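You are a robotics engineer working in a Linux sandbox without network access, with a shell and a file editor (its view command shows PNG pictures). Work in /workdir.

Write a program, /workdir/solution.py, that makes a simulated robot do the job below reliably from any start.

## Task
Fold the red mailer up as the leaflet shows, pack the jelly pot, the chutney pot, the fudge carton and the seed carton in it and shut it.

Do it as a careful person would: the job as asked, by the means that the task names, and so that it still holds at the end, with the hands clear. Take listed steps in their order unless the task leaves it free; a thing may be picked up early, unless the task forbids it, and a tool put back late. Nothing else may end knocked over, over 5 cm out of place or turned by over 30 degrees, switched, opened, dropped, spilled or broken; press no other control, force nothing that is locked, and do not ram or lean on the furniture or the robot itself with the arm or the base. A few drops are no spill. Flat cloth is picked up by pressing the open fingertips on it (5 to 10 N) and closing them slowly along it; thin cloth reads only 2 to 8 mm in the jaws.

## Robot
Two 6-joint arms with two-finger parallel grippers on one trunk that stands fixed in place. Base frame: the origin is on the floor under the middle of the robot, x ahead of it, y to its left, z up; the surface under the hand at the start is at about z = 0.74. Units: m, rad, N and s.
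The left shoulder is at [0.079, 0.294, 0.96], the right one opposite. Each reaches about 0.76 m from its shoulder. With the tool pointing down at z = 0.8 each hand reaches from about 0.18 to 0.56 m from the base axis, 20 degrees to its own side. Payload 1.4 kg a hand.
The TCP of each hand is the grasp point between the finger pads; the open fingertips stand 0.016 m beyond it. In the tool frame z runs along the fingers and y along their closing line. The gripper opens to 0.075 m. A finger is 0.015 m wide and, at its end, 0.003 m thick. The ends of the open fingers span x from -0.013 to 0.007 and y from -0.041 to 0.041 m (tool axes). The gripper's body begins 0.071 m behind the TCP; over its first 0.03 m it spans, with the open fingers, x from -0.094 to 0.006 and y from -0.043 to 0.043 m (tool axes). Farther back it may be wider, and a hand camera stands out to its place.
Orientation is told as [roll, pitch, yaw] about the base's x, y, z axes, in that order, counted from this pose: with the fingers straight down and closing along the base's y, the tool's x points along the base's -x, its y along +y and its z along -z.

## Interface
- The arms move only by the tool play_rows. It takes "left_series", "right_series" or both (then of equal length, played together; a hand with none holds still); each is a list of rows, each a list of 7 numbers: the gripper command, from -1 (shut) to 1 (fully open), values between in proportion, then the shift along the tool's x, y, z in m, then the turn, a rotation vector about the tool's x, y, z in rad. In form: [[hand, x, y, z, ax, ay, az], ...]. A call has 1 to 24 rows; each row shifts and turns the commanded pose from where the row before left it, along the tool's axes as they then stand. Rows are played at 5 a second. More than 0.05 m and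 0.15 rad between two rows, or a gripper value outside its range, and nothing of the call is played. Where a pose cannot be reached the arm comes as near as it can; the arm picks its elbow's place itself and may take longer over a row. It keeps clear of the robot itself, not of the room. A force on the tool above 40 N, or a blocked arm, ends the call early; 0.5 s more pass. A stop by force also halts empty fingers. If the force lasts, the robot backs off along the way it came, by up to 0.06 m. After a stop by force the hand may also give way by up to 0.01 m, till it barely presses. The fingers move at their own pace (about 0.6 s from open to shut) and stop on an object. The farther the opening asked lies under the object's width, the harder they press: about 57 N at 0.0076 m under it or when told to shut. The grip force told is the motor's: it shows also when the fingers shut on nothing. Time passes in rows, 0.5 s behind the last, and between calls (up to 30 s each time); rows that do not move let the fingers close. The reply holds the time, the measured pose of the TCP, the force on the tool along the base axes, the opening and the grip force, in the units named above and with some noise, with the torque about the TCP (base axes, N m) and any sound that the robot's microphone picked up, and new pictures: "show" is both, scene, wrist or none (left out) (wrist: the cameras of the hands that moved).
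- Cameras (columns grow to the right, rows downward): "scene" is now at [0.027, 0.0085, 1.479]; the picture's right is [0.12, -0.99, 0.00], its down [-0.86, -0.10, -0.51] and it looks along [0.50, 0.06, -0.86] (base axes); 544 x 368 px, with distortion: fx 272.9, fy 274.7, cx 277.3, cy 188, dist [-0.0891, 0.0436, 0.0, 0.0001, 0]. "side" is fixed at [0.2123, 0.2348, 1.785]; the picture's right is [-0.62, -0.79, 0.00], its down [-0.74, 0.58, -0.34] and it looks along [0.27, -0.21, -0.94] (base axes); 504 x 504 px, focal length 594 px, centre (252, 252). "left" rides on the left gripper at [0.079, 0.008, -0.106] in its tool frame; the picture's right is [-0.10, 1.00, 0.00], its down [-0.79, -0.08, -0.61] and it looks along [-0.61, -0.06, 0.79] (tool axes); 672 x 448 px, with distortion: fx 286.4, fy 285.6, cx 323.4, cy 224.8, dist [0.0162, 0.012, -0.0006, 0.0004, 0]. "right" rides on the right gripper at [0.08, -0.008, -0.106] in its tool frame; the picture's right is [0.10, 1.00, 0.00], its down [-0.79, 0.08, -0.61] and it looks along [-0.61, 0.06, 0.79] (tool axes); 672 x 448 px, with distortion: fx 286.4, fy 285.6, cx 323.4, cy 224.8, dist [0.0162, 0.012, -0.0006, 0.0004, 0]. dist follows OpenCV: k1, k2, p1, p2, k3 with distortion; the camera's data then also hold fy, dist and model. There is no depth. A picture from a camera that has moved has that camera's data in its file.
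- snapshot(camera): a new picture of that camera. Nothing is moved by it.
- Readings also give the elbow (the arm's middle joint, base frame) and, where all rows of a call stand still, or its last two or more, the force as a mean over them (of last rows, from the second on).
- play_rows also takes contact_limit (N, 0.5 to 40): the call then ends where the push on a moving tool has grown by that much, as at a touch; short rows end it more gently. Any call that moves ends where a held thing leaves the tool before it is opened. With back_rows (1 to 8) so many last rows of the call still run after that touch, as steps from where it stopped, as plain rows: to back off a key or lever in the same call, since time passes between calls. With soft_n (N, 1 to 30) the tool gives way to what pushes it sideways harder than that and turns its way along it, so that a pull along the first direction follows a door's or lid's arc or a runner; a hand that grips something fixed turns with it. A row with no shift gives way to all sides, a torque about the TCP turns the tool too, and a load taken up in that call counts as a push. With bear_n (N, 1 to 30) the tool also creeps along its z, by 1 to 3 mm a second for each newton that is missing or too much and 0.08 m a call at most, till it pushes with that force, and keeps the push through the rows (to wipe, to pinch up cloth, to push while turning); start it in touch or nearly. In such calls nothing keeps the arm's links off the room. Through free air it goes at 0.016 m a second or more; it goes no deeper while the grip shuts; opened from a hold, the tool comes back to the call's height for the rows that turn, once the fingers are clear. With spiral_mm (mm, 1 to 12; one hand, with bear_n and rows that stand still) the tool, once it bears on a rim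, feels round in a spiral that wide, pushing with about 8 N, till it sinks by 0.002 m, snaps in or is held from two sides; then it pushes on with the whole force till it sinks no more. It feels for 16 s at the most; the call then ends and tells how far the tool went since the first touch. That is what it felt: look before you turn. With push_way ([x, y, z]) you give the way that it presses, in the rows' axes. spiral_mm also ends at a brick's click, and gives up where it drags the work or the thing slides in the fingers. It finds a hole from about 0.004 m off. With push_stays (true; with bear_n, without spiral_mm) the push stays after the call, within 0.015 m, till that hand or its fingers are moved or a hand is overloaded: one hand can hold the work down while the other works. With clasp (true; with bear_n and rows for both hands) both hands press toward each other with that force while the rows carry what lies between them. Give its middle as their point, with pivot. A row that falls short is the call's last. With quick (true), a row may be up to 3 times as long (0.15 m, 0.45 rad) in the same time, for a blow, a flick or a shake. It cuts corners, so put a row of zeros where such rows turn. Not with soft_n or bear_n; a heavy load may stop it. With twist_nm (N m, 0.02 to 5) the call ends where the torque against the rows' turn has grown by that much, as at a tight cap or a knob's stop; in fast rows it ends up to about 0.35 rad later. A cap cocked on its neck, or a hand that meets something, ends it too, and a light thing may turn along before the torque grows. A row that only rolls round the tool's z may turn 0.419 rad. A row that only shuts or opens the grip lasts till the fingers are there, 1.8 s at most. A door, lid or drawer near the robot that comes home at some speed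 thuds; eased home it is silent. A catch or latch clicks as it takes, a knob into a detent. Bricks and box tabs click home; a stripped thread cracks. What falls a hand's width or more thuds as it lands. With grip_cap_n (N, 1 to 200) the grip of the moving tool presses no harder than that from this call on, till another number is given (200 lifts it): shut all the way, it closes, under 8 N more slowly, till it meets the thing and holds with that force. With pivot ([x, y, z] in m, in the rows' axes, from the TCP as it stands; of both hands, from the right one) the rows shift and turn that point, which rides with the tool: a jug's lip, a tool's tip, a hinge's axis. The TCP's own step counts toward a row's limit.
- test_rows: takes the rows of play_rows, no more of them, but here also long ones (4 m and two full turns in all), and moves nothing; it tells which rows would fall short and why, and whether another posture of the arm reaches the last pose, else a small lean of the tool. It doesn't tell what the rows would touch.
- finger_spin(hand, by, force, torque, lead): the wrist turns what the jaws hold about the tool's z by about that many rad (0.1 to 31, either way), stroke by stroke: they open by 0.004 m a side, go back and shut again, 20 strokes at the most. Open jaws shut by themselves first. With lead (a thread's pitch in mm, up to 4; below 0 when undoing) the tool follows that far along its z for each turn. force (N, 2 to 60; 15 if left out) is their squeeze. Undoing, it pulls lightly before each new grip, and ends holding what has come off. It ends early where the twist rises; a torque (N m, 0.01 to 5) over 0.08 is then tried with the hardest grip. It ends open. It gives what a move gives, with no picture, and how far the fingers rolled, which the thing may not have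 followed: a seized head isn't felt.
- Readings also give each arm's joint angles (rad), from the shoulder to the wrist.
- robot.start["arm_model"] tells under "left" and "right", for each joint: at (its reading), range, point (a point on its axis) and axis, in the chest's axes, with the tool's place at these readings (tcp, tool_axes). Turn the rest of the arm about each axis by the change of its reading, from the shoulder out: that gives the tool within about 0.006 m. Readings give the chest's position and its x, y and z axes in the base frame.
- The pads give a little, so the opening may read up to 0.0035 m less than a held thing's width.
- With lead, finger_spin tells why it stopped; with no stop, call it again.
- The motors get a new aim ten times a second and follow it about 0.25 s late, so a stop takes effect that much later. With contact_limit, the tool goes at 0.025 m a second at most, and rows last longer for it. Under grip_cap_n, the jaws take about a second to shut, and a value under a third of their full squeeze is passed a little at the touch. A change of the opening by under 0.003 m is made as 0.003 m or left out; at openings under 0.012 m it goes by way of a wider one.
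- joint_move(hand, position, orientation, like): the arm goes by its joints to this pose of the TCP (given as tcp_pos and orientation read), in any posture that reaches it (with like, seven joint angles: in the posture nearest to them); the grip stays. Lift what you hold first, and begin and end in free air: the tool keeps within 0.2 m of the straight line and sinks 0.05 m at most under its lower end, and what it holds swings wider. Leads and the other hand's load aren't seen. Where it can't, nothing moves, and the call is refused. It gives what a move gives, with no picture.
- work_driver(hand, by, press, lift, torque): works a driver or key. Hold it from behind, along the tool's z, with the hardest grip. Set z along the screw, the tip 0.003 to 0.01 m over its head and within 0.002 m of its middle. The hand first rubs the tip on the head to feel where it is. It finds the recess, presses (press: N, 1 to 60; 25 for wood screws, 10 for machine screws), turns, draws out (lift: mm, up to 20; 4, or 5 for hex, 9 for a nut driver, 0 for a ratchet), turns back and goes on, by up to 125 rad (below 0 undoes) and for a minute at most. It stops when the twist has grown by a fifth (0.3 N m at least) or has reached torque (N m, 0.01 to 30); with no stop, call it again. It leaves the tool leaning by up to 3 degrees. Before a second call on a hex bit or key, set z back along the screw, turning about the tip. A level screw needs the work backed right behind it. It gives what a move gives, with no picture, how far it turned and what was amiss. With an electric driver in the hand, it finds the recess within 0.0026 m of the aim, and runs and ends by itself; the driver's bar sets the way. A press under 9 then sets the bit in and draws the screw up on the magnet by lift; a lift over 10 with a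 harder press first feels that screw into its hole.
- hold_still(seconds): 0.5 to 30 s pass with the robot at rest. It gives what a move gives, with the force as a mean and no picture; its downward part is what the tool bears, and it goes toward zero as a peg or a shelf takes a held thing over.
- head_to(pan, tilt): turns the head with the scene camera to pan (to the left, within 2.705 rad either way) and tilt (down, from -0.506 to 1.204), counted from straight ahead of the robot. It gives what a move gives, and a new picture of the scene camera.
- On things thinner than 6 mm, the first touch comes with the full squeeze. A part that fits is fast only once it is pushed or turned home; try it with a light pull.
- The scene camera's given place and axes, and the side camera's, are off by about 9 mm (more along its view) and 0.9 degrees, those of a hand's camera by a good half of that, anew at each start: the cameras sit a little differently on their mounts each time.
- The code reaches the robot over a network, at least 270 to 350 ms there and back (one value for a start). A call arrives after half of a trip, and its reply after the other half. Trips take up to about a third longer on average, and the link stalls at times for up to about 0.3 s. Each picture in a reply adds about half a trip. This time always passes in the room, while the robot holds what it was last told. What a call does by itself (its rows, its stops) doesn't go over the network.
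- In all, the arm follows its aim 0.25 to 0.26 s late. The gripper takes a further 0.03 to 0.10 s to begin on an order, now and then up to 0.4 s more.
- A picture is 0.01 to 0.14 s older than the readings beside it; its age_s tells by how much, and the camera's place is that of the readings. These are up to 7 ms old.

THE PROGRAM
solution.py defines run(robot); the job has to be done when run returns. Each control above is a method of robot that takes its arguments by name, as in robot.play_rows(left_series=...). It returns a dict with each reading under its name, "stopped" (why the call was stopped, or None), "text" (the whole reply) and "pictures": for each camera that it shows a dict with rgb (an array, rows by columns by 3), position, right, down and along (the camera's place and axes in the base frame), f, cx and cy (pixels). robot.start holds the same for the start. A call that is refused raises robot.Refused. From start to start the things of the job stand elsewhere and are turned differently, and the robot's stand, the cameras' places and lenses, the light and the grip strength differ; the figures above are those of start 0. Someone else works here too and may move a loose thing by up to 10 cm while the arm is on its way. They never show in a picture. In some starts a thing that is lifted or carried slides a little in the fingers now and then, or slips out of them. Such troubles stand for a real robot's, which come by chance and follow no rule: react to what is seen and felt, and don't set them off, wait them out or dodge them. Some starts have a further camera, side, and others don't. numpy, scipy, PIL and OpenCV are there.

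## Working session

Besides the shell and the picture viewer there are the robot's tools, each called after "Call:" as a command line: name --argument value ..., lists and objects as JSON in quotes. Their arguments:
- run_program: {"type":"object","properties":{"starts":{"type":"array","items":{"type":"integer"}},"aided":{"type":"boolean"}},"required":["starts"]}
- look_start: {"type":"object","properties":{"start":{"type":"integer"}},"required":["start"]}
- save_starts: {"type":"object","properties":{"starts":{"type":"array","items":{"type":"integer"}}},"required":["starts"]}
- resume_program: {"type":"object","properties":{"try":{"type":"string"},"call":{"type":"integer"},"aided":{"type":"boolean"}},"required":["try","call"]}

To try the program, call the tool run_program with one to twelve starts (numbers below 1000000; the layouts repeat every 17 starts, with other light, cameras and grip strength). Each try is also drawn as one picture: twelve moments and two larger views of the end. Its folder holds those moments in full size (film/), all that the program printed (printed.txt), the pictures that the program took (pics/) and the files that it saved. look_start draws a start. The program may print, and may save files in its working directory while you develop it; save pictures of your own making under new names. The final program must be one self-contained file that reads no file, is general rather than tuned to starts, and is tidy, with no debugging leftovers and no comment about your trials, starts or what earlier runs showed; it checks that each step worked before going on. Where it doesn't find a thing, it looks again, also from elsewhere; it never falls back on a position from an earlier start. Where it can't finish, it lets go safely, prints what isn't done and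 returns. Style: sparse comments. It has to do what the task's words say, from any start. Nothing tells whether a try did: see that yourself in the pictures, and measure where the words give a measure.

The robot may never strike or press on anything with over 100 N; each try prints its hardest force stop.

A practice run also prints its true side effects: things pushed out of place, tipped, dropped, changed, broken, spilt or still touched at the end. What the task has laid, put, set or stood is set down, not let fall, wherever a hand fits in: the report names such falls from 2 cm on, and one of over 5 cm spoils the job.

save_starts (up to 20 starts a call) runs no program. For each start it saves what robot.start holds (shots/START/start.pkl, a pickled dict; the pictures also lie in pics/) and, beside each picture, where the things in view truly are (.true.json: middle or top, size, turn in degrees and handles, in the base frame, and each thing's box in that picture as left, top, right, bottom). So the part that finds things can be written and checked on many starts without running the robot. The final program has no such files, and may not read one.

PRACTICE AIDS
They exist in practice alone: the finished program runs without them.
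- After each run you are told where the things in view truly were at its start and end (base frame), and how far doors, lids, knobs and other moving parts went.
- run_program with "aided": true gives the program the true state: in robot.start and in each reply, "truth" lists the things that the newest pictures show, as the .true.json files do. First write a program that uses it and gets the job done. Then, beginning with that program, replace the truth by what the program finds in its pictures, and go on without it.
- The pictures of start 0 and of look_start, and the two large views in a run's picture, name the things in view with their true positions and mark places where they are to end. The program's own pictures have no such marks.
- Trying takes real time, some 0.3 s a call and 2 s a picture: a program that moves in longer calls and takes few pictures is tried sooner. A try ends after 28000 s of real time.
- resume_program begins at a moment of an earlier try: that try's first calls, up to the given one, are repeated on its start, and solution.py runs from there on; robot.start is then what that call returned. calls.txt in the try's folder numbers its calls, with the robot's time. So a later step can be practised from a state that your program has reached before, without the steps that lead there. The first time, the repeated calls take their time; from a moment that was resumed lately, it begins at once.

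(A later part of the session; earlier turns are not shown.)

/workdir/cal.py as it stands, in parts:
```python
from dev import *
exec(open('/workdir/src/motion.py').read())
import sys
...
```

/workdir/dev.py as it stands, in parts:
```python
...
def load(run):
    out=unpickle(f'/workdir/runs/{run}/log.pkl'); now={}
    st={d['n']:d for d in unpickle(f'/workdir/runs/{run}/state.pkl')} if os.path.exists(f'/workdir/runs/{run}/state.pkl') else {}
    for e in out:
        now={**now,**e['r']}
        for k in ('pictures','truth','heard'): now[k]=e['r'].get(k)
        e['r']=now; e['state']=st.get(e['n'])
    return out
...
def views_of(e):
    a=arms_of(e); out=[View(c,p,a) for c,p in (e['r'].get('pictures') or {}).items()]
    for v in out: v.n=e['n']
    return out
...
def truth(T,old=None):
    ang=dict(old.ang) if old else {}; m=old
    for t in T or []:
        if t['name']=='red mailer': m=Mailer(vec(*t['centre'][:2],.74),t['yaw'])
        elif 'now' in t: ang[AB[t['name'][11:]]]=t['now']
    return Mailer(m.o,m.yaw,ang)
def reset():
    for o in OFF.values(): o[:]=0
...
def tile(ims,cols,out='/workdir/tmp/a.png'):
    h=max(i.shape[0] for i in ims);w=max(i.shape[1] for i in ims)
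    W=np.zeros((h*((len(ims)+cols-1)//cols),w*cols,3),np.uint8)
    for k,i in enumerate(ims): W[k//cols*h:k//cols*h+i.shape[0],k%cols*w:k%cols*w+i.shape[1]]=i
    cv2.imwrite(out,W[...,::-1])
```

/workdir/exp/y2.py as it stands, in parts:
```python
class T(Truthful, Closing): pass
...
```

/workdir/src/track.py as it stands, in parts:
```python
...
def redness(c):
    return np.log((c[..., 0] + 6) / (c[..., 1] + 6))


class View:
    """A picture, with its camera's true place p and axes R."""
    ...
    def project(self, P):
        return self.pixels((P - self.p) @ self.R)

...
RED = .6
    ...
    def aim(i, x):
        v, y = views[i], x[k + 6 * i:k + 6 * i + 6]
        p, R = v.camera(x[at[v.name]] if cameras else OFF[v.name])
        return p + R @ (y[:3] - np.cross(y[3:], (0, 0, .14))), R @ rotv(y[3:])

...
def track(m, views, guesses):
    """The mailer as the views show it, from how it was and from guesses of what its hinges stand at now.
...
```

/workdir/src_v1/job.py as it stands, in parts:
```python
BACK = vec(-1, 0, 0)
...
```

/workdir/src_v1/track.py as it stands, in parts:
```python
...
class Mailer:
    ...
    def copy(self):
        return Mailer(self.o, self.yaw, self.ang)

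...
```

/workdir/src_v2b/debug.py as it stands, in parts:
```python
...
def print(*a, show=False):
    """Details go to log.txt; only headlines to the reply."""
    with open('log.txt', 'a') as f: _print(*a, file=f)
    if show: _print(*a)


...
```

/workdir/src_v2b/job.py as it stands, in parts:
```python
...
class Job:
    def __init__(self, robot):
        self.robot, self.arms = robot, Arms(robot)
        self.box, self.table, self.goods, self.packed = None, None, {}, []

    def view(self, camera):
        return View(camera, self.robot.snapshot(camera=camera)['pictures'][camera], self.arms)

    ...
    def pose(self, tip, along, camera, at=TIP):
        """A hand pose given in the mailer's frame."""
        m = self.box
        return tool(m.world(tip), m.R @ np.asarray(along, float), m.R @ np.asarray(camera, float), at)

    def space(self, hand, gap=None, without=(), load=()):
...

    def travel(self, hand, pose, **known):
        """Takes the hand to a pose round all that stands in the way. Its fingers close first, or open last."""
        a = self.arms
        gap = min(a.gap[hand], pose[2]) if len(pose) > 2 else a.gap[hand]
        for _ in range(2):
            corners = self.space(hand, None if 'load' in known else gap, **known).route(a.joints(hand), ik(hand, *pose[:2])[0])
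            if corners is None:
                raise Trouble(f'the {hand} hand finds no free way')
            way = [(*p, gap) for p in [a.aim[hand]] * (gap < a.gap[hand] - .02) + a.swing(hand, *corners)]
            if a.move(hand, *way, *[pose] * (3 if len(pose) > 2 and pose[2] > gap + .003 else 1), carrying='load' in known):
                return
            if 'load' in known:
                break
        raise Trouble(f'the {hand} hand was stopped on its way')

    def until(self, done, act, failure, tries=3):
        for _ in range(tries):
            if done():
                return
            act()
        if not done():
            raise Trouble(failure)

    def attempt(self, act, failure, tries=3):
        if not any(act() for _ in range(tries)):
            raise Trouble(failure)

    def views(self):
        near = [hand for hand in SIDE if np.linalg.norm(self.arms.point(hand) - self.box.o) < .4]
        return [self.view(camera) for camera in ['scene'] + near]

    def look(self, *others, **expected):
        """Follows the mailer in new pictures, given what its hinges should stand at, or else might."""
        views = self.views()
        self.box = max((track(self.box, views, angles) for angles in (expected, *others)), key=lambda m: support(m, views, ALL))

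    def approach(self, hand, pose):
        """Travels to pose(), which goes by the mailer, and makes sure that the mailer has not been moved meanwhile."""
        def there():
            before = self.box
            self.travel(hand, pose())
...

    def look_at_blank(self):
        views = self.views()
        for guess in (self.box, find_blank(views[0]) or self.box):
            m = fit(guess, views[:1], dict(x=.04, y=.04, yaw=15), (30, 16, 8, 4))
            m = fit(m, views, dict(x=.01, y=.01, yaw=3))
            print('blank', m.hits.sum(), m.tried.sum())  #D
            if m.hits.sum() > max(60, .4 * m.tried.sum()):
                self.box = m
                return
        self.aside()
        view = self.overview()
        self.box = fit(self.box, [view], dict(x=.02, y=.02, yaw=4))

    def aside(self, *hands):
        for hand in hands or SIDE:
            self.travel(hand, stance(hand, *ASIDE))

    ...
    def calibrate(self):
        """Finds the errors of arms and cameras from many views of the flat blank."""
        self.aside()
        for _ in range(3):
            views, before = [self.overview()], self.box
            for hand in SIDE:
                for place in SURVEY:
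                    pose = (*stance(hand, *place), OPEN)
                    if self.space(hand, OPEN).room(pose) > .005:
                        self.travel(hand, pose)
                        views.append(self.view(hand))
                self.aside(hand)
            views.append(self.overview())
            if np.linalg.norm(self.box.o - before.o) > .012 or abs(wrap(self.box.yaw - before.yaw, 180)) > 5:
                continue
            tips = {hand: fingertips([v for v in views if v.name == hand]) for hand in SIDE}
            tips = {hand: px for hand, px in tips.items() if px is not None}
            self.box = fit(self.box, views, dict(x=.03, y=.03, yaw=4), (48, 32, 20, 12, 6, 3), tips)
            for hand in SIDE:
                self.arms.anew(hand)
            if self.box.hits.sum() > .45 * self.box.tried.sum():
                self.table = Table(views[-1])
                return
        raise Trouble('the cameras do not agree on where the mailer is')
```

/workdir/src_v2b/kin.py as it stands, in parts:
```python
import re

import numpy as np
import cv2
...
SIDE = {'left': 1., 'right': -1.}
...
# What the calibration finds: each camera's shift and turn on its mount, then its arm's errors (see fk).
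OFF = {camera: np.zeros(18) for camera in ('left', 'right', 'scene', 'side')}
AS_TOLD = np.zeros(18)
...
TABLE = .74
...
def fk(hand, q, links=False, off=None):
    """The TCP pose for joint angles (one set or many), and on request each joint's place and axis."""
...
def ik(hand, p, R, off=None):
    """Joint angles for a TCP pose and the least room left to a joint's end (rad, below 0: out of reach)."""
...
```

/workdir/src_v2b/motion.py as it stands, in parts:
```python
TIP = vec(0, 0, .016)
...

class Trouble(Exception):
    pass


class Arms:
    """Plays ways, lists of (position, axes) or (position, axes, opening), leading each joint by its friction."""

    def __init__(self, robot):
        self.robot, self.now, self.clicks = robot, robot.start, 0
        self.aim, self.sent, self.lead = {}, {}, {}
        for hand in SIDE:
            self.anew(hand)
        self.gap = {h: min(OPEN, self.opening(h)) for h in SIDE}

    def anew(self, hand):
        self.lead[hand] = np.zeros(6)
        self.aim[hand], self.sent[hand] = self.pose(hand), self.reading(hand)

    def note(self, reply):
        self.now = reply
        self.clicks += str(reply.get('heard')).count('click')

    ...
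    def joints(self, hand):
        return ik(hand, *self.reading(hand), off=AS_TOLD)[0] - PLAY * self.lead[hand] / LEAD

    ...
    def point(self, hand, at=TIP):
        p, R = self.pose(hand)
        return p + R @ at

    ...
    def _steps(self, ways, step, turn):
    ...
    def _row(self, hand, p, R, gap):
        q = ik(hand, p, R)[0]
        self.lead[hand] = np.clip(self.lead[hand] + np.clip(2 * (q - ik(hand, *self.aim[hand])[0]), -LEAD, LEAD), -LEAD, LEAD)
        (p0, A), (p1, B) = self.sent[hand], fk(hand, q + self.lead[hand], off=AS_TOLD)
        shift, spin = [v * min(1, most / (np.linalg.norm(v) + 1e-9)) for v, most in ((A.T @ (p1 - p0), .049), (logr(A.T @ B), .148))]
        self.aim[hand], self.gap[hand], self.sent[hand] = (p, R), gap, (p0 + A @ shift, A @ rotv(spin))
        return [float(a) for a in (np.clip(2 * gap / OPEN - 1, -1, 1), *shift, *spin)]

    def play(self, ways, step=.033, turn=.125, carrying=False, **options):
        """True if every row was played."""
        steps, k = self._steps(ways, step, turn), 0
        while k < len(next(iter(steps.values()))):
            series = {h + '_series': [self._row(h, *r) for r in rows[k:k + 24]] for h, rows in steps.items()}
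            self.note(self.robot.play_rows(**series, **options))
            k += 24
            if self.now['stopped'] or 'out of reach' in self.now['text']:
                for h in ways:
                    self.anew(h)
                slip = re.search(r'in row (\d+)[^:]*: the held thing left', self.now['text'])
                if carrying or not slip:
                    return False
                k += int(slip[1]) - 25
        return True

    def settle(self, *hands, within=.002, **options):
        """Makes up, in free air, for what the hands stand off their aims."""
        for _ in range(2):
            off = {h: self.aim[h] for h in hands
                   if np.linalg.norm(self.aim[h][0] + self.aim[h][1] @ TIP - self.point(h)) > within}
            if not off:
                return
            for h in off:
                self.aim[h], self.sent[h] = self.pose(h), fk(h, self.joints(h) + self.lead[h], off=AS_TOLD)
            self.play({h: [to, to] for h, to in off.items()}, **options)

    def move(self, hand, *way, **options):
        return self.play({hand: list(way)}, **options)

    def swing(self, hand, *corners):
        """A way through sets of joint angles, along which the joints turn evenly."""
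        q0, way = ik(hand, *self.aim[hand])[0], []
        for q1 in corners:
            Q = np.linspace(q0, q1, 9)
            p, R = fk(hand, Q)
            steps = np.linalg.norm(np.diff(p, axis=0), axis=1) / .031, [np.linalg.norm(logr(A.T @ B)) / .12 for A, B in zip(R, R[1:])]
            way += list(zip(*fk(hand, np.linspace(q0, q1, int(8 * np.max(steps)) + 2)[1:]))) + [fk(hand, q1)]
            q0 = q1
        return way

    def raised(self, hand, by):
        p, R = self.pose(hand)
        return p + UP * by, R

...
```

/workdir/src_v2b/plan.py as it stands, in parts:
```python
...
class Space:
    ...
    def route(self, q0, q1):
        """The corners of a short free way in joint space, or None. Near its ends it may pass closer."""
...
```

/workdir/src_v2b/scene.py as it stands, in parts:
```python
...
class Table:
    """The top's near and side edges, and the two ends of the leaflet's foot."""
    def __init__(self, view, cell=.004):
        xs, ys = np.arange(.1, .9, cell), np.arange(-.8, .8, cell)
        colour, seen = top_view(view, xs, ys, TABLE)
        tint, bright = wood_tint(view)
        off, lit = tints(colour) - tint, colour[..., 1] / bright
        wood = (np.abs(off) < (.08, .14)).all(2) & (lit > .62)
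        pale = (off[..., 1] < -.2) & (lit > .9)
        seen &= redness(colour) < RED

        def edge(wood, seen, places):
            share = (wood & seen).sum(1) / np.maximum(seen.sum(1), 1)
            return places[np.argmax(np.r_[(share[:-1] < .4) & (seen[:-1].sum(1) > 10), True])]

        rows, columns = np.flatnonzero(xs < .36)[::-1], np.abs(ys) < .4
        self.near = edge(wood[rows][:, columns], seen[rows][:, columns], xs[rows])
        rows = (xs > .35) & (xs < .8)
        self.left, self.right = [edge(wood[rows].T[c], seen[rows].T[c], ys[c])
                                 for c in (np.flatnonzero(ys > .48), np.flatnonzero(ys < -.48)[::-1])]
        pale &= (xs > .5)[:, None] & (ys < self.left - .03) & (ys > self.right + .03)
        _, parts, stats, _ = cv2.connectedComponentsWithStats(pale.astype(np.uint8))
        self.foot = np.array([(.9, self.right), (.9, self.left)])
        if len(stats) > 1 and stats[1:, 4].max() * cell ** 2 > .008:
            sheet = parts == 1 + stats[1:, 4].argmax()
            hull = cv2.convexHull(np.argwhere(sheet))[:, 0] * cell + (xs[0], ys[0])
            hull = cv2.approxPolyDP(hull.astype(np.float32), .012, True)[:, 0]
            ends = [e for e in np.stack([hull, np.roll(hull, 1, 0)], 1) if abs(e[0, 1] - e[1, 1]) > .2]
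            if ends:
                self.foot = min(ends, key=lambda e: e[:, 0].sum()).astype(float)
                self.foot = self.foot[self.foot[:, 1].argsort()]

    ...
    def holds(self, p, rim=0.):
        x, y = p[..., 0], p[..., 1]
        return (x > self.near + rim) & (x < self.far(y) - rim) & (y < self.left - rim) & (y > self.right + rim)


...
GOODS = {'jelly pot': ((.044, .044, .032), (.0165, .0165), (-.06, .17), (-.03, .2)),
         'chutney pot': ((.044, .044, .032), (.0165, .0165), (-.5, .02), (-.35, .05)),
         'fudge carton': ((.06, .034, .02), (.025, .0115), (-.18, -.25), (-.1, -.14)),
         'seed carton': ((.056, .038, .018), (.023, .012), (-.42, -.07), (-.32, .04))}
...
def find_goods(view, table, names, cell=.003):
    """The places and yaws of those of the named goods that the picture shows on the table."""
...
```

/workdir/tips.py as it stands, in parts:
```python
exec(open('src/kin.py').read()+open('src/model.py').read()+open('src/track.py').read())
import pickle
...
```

View /workdir/tmp/a.png

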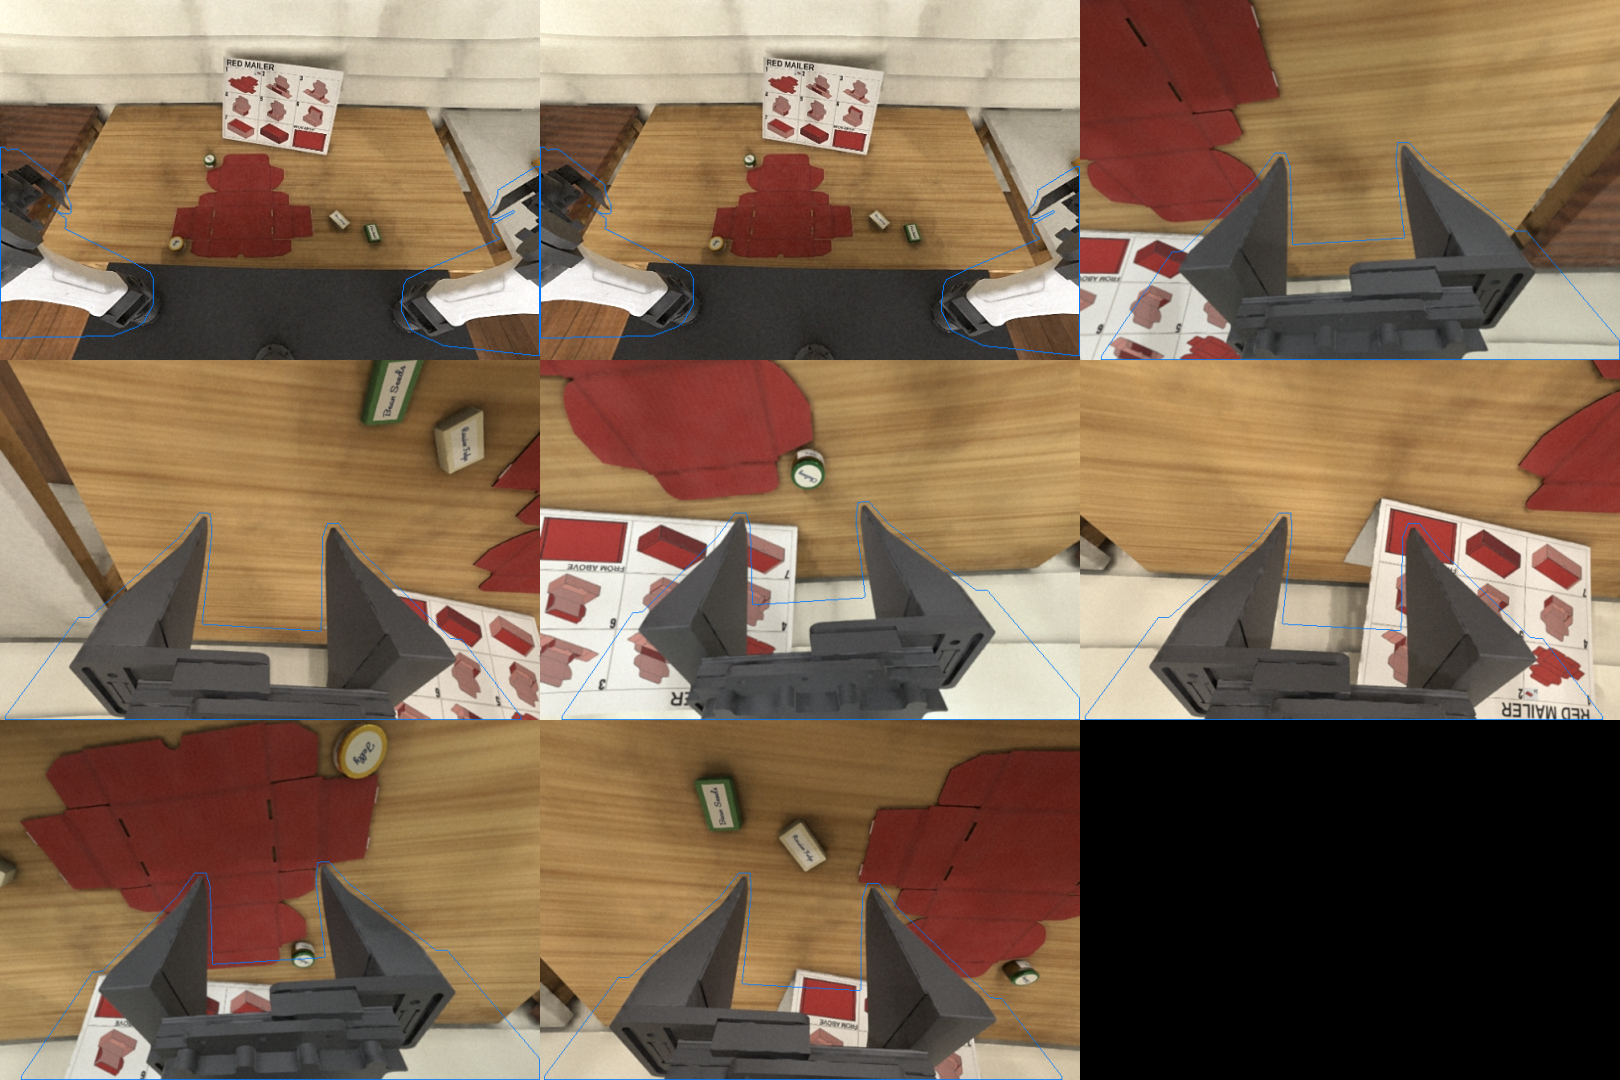

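```bash
cd /workdir && python3 - <<'E'
s=open('src/scene.py').read()
old=s[s.index("        wood = (np.abs(off)"):s.index("        pale &= (xs > .5)")]
new='''        wood = (np.abs(off) < (.1, .17)).all(2) & (lit > .3)
        pale = (off[..., 1] < -.2) & (lit > .9)
        seen &= redness(colour) < RED

        def edge(places, wood, lit, seen):
            """The first of the places where the wood ends or suddenly gets darker."""
            both = seen[3:] & seen[:-3]
            gone = ((~wood[3:] | (lit[3:] < .75 * lit[:-3])) & both).sum(1) > .6 * np.maximum(both.sum(1), 16)
            return places[2 + np.argmax(np.r_[gone[:-1], True])]

        rows, columns = np.flatnonzero(xs < .37)[::-1], np.abs(ys) < .4
        self.near = edge(xs[rows], *[a[rows][:, columns] for a in (wood, lit, seen)])
        rows = (xs > .35) & (xs < .8)
        self.left, self.right = [edge(ys[c], *[a[rows].T[c] for a in (wood, lit, seen)])
                                 for c in (np.flatnonzero(ys > .47), np.flatnonzero(ys < -.47)[::-1])]
'''
s=s.replace(old,new)
open('src/scene.py','w').write(s)
E
cat > tmp/tb.py <<'E'
exec(open('/workdir/dev.py').read())
import glob
ims=[]
def show(v,tag,truth):
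    t=Table(v); f=find_goods(v,t,list(GOODS))
    err=[np.linalg.norm(f[k][0][:2]-truth[k])*1e3 if k in f else -1 for k in GOODS if k in truth]
    print(tag,f'{t.near:.3f} {t.left:.2f} {t.right:.2f}',t.foot.ravel().round(2),np.round(err).astype(int))
    im=v.rgb.copy()
    P=np.r_[[(t.near,y,TABLE) for y in np.arange(t.right,t.left,.02)],[(x,y,TABLE) for x in np.arange(t.near,.8,.02) for y in (t.left,t.right)]]
    for p in v.project(P): cv2.circle(im,tuple(p.astype(int)),2,(0,255,255),-1)
    ims.append(cv2.resize(im,(320,216),interpolation=cv2.INTER_AREA))
for d in sorted(glob.glob('/workdir/runs/0[56][1289]_start*')):
    run=d.split('/')[-1]
    if run<'058': continue
    try: L=load(run)
    except Exception as e: continue
    es=[e for e in L if e['call']=='snapshot' and 'scene' in e['r']['pictures'] and e['n']<62]
    if not es: continue
    e=es[-1]; reset()
    if e['state']:
        for c in OFF: OFF[c][:]=e['state']['off'][c]
    show(views_of(e)[0],run,{t['name']:np.array(t['centre'][:2]) for t in e['r'].get('truth') or [] if t['name'] in GOODS})
tile(ims[:20],5)
E
python3 tmp/tb.py
```

```text
Traceback (most recent call last):
  File "/workdir/tmp/tb.py", line 21, in <module>
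    for c in OFF: OFF[c][:]=e['state']['off'][c]
                            ~~~~~~~~~~^^^^^^^
KeyError: 'off'
```

View /workdir/tmp/a.png

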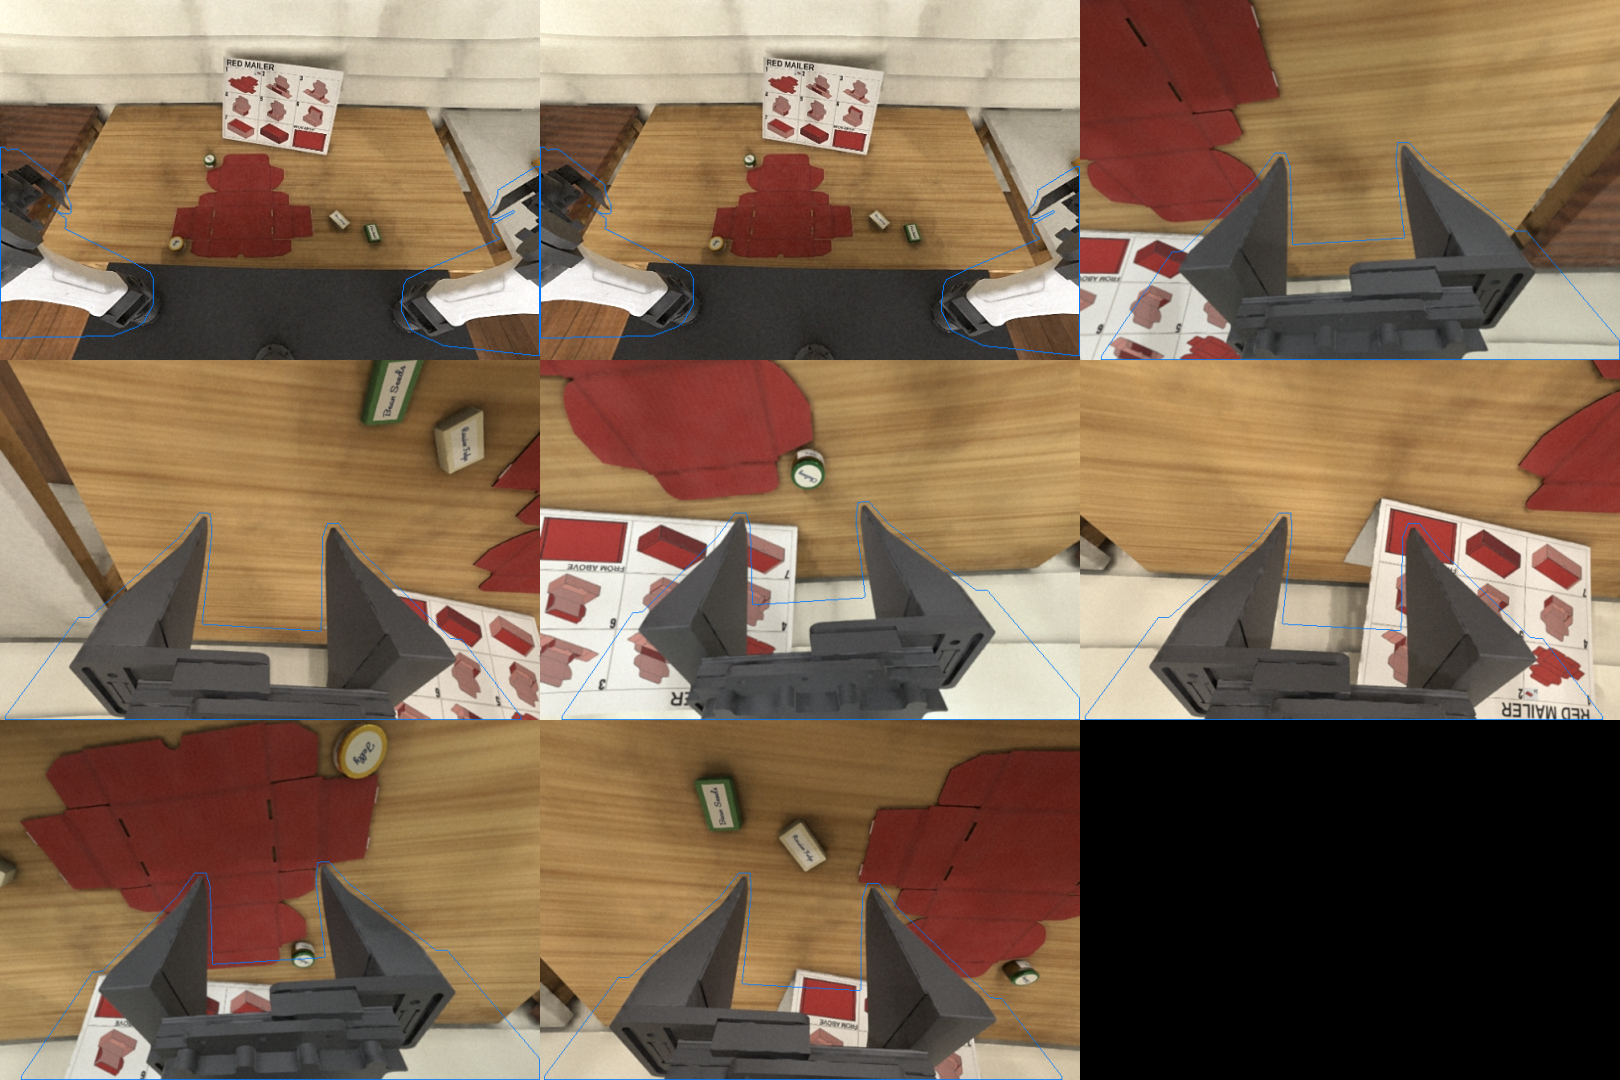

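```bash
cd /workdir && sed -i "s/if e\['state'\]:/if e['state'] and 'off' in e['state']:/" tmp/tb.py && cat >> tmp/tb.py <<'E'
print('shots')
for s in list(range(17))+list(range(100,117)):
    r=pickle.load(open(f'/workdir/shots/{s}/start.pkl','rb')); reset()
    v=View('scene',r['pictures']['scene'],Arms(types.SimpleNamespace(start=r))); t=Table(v); print(s,s%17,f'{t.near:.3f} {t.left:.2f} {t.right:.2f}',end=' | ')
E
python3 tmp/tb.py
```

```text
058_start102 0.220 0.79 -0.62 [ 0.72 -0.08  0.69  0.3 ] [-1 -1 -1 -1]
058_start104 0.232 0.79 -0.64 [ 0.73 -0.09  0.75  0.26] [-1 -1 -1 -1]
058_start106 0.296 0.74 -0.67 [ 0.78 -0.1   0.78  0.31] [-1 -1 10 -1]
058_start107 0.288 0.64 -0.80 [ 0.78 -0.22  0.7   0.18] [ 6 -1  4 -1]
058_start109 0.236 0.76 -0.68 [ 0.71 -0.12  0.73  0.2 ] [-1 -1 -1  9]
058_start114 0.180 0.79 -0.61 [ 0.62 -0.12  0.59  0.28] [ -1 603  -1  -1]
058_start115 0.188 0.61 -0.80 [ 0.73 -0.3   0.7   0.12] [ 9 16 -1 -1]
058_start116 0.200 0.79 -0.62 [ 0.68 -0.05  0.66  0.37] [788  -1  -1  -1]
058_start3 0.184 0.67 -0.72 [ 0.62 -0.26  0.63  0.14] [13 -1 -1 -1]
058_start9 0.176 0.68 -0.75 [ 0.73 -0.22  0.74  0.19] [-1 -1 -1 -1]
059_start0 0.240 0.76 -0.66 [ 0.76 -0.14  0.71  0.27] [8 6 7 7]
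059_start14 0.188 0.79 -0.62 [ 0.67 -0.05  0.66  0.37] [7 6 3 6]
059_start9 0.196 0.68 -0.76 [ 0.75 -0.22  0.76  0.19] [8 7 6 8]
062_start0 0.240 0.76 -0.66 [ 0.76 -0.14  0.71  0.26] [7 6 7 7]
062_start11 0.196 0.76 -0.66 [ 0.63 -0.19  0.71  0.22] [8 6 6 3]
062_start12 0.196 0.79 -0.62 [ 0.64 -0.13  0.61  0.28] [11  9  6  6]
062_start14 0.188 0.79 -0.62 [ 0.67 -0.05  0.66  0.37] [7 6 3 7]
062_start2 0.236 0.76 -0.67 [ 0.74 -0.19  0.75  0.23] [6 8 4 5]
062_start3 0.188 0.67 -0.76 [ 0.63 -0.28  0.64  0.12] [4 5 0 1]
062_start5 0.288 0.64 -0.80 [ 0.78 -0.21  0.69  0.17] [ 7  7 10  8]
062_start9 0.196 0.68 -0.76 [ 0.75 -0.22  0.76  0.19] [8 7 5 8]
shots
0 0 0.240 0.79 -0.80 | 1 1 0.232 0.79 -0.74 | 2 2 0.248 0.79 -0.68 | 3 3 0.184 0.72 -0.80 | 4 4 0.284 0.79 -0.80 | 5 5 0.288 0.64 -0.80 | 6 6 0.200 0.77 -0.80 | 7 7 0.204 0.79 -0.64 | 8 8 0.212 0.79 -0.80 | 9 9 0.224 0.68 -0.50 | 10 10 0.208 0.79 -0.80 | 11 11 0.208 0.79 -0.69 | 12 12 0.200 0.79 -0.64 | 13 13 0.236 0.61 -0.80 | 14 14 0.192 0.79 -0.62 | 15 15 0.240 0.79 -0.80 | 16 16 0.200 0.79 -0.80 | 100 15 0.224 0.79 -0.48 | 101 16 0.168 0.79 -0.79 | 102 0 0.216 0.79 -0.80 | 103 1 0.232 0.79 -0.80 | 104 2 0.232 0.79 -0.79 | 105 3 0.188 0.79 -0.80 | 106 4 0.208 0.79 -0.66 | 107 5 0.284 0.64 -0.80 | 108 6 0.176 0.72 -0.80 | 109 7 0.228 0.79 -0.68 | 110 8 0.192 0.79 -0.80 | 111 9 0.216 0.79 -0.80 | 112 10 0.188 0.79 -0.80 | 113 11 0.200 0.79 -0.72 | 114 12 0.180 0.79 -0.62 | 115 13 0.232 0.61 -0.80 | 116 14 0.204 0.79 -0.67 | 
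```

```bash
cd /workdir && cat runs/044_start9/printed.txt | cut -c1-220 | sed 's/  */ /g' | head -50; grep -n "def roll_side" -A32 src_v1/*.py | cut -d- -f3- | cut -c1-200
```

```text
#7 pinch r[ 99 -14 29] F[ 0.7 -0.6 -5. ] g9 | M[1 1 2] y0 t0 | 
#14 ear l[-78 39 28] F[ 0.8 0.6 -0.6] g0 | M[0 0 3] y0 t1 | back=88 topR=95 bearL=150
#16 off l[-137 -19 92] F[ 2.1 3.1 -4.8] g0 | M[0 0 4] y0 t1 | bearL=88
#21 tipped l[-244 1 8] F[ 0.1 0.1 -0.3] g0 r[104 -17 34] F[-0.4 0.8 -0.9] g9 | M[ 3 -7 15] y1 t5 | 
#22 under l[-209 2 9] F[ 0.8 0.5 -0.4] g0 r[104 -17 34] F[-0.4 0.8 -0.9] g9 | M[ 3 -7 15] y1 t5 | 
#23 down l[-210 2 8] F[ 0.9 0.6 -0.2] g0 r[104 -19 29] F[-0.2 0.4 -6.9] g9 | M[ 7 -5 2] y1 t0 | outerL=6 innerL=2
#25 upright l[-122 1 89] F[ 1.7 0.5 -0.1] g40 | M[1 0 2] y-1 t0 | outerL=85 topL=7 innerL=6
#27 rolled l[-94 -1 34] F[ 0.1 -0.5 -3. ] g40 | M[0 0 1] y0 t0 | bearL=90 outerL=90 innerL=17
#28 deep l[-102 -3 10] F[ 1.3 -0.6 -5. ] g28 | M[0 0 1] y0 t0 | innerL=58
#29 0 0.028 l[-101 -2 9] F[1.2 0.2 0. ] g28 | M[0 0 1] y0 t0 | 
 >>#30 ['stopped in row 2 (left hand): the held thing left the tool; the commanded pose is now the measured one']
#31 4 0.022 l[-101 -3 9] F[ 1.1 0.6 -0.8] g22 | M[1 2 2] y0 t0 | outerL=89 innerL=83
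#32 9 0.016 l[-102 -1 9] F[ 1.8 0.7 -2. ] g15 | M[3 3 2] y-1 t0 | innerL=98
#33 9 0.011 l[-103 0 9] F[ 1.4 0.3 -1.3] g14 | M[3 3 2] y-1 t0 | innerL=102
#34 4 0 l[-109 -2 9] F[ 1.3 0.2 -1.7] g9 | M[-1 3 2] y0 t0 | innerL=110
#35 0 0 l[-108 -2 10] F[ 0.5 -0.1 -0.2] g8 | M[1 3 2] y0 t0 | outerL=90 innerL=108
 >>#40 ['heard: click, click']
#40 hold l[-106 -40 27] F[-3.1 -1.5 -3.7] g0 | M[-5 -2 2] y1 t0 | innerL=98
#44 end l[-97 -36 57] F[-0.5 0.3 -0.5] g0 r[ 99 -13 30] F[-0.3 0.8 -8.5] g9 | M[0 0 2] y0 t0 | topL=81
```

```bash
cd /workdir
python3 - <<'E'
s=open('src/motion.py').read()
s=s.replace('''class Trouble(Exception):
    pass
''','''class Trouble(Exception):
    """The job cannot go on."""


class Mishap(Trouble):
    """A step went wrong and may be tried again."""
''')
s=s.replace('''        self.aim, self.sent, self.lead = {}, {}, {}
''','''        self.aim, self.sent, self.lead, self.trail = {}, {}, {}, {hand: [] for hand in SIDE}
''')
old=s[s.index("    def play(self"):s.index("    def move(self")]
new='''    def play(self, ways, step=.033, turn=.125, carrying=False, **options):
        steps, k = self._steps(ways, step, turn), 0
        while k < len(next(iter(steps.values()))):
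            series = {h + '_series': [self._row(h, *r) for r in rows[k:k + 24]] for h, rows in steps.items()}
            self.note(self.robot.play_rows(**series, **options))
            k += 24
            why = self.now['stopped'] or 'out of reach' * ('out of reach' in self.now['text'])
            if why:
                for h in SIDE:
                    if h in ways or f'({h} hand)' in why:
                        self.anew(h)
                emptied = re.search(r'in row (\\d+)[^:]*: the held thing left', why)
                if carrying or not emptied:
                    raise Mishap(why.split(';')[0])
                k += int(emptied[1]) - 25
        for h in ways:
            self.trail[h].append((*self.pose(h), self.gap[h]))

    def align(self, hand):
        """Takes the place where the hand hangs in free air for the one that it was sent to."""
        self.aim[hand], self.sent[hand] = self.pose(hand), fk(hand, self.joints(hand) + self.lead[hand], off=AS_TOLD)

    def settle(self, hand, within=.002, **options):
        """Makes up, in free air, for what the hand stands off its aim."""
        for _ in range(2):
            p, R = self.aim[hand]
            if np.linalg.norm(p + R @ TIP - self.point(hand)) > within:
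                self.align(hand)
                self.move(hand, (p, R), (p, R), **options)

'''
s=s.replace(old,new)
s=s.replace("        return self.play({hand: list(way)}, **options)","        self.play({hand: list(way)}, **options)")
s=s.replace('''        q0, way = ik(hand, *self.aim[hand])[0], []
''','''        q0, way, self.trail[hand] = ik(hand, *self.aim[hand])[0], [], []
''')
open('src/motion.py','w').write(s)

s=open('src/job.py').read()
s=s.replace('''        self.box, self.table, self.goods, self.packed = None, None, {}, []
''','''        self.box, self.table, self.goods, self.packed, self.holds = None, None, {}, [], {}
''')
old=s[s.index("    def travel(self"):s.index("    def look_at_blank(self")]
new='''    def travel(self, hand, pose, **known):
        """Takes the hand to a pose round all that stands in the way. Its fingers close first, or open last."""
        self.let_go(hand)
        a, carrying = self.arms, 'load' in known
        gap = min(a.gap[hand], pose[2]) if len(pose) > 2 else a.gap[hand]
        corners = self.space(hand, None if carrying else gap, **known).route(a.joints(hand), ik(hand, *pose[:2])[0])
        if corners is None:
            raise Mishap(f'the {hand} hand finds no free way')
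        way = [(*p, gap) for p in [a.aim[hand]] * (gap < a.gap[hand] - .02) + a.swing(hand, *corners)]
        a.move(hand, *way, *[pose] * (3 if len(pose) > 2 and pose[2] > gap + .003 else 1), carrying=carrying)

    def let_go(self, hand, by=.065):
        """Takes a hand off the part of the mailer that it holds, if any."""
        a, part = self.arms, self.holds.pop(hand, None)
        p, R = a.pose(hand)
        if part == 'base':
            a.move(hand, a.raised(hand, .004), a.raised(hand, by), step=.02)
        elif part:
            a.move(hand, (p, R), *[(p, R, .032)] * 3, (p - R[:, 2] * by, R), step=.02, grip_cap_n=200)

    def withdraw(self):
        """Takes the hands back the way they came, a holding hand last, and aside."""
        a = self.arms
        for hand in sorted(SIDE, key=self.holds.__contains__):
            with suppress(Mishap):
                if hand in self.holds:
                    self.let_go(hand)
                else:
                    a.move(hand, a.raised(hand, .004), *a.trail[hand][::-1], step=.02)
                a.move(hand, *[a.raised(hand, .01)] * 2, grip_cap_n=200)
                a.align(hand)
        for hand in SIDE:
            try:
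                self.aside(hand)
            except Mishap:
                a.move(hand, a.raised(hand, .08), step=.015)
                self.aside(hand)

    def until(self, done, act, failure, *guesses, tries=3):
        """Repeats a step till it is seen to be done. Guesses: the hinge angles that it should leave, or else might."""
        for _ in range(tries):
            if done():
                return
            try:
                act()
            except Mishap as mishap:
                print(f'Trying again: {mishap}')
                self.withdraw()
                self.look(*guesses, {})
            else:
                if guesses:
                    self.look(*guesses)
        if not done():
            raise Trouble(failure)

    def views(self):
        near = [hand for hand in SIDE if np.linalg.norm(self.arms.point(hand) - self.box.o) < .4]
        return [self.view(camera) for camera in ['scene'] + near]

    def look(self, *guesses):
        """Follows the mailer in new pictures."""
        self.box = track(self.box, self.views(), guesses or [{}])

    def approach(self, hand, pose):
        """Travels to pose(), which goes by the mailer, and makes sure that the mailer has not been moved meanwhile."""
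        for _ in range(3):
            before = self.box
            self.travel(hand, pose())
            self.look()
            if np.linalg.norm(self.box.o - before.o) < .012:
                return
        raise Mishap('the mailer does not stay in its place')

'''
s=s.replace(old,new)
s=s.replace("if m.hits.sum() > max(60, .4 * m.tried.sum()):","if m.share > .4:").replace("            print('blank', m.hits.sum(), m.tried.sum())  #D\n","            print('blank', m.share)  #D\n")
s=s.replace("if self.box.hits.sum() > .45 * self.box.tried.sum():","if self.box.share > .45:")
open('src/job.py','w').write(s)
s=open('src/kin.py').read()
s=s.replace("import re\n","import re\nfrom contextlib import suppress\n").replace("('left', 'right', 'scene', 'side')","('left', 'right', 'scene')")
open('src/kin.py','w').write(s)
E
grep -n "side'" src/*.py dev.py | head
```

```text
src/walls.py:4:    """With the lid away from the robot: the sign of u on this hand's side, and that side's letter."""
src/walls.py:197:        say(self, 'side', [hand])  #D
```

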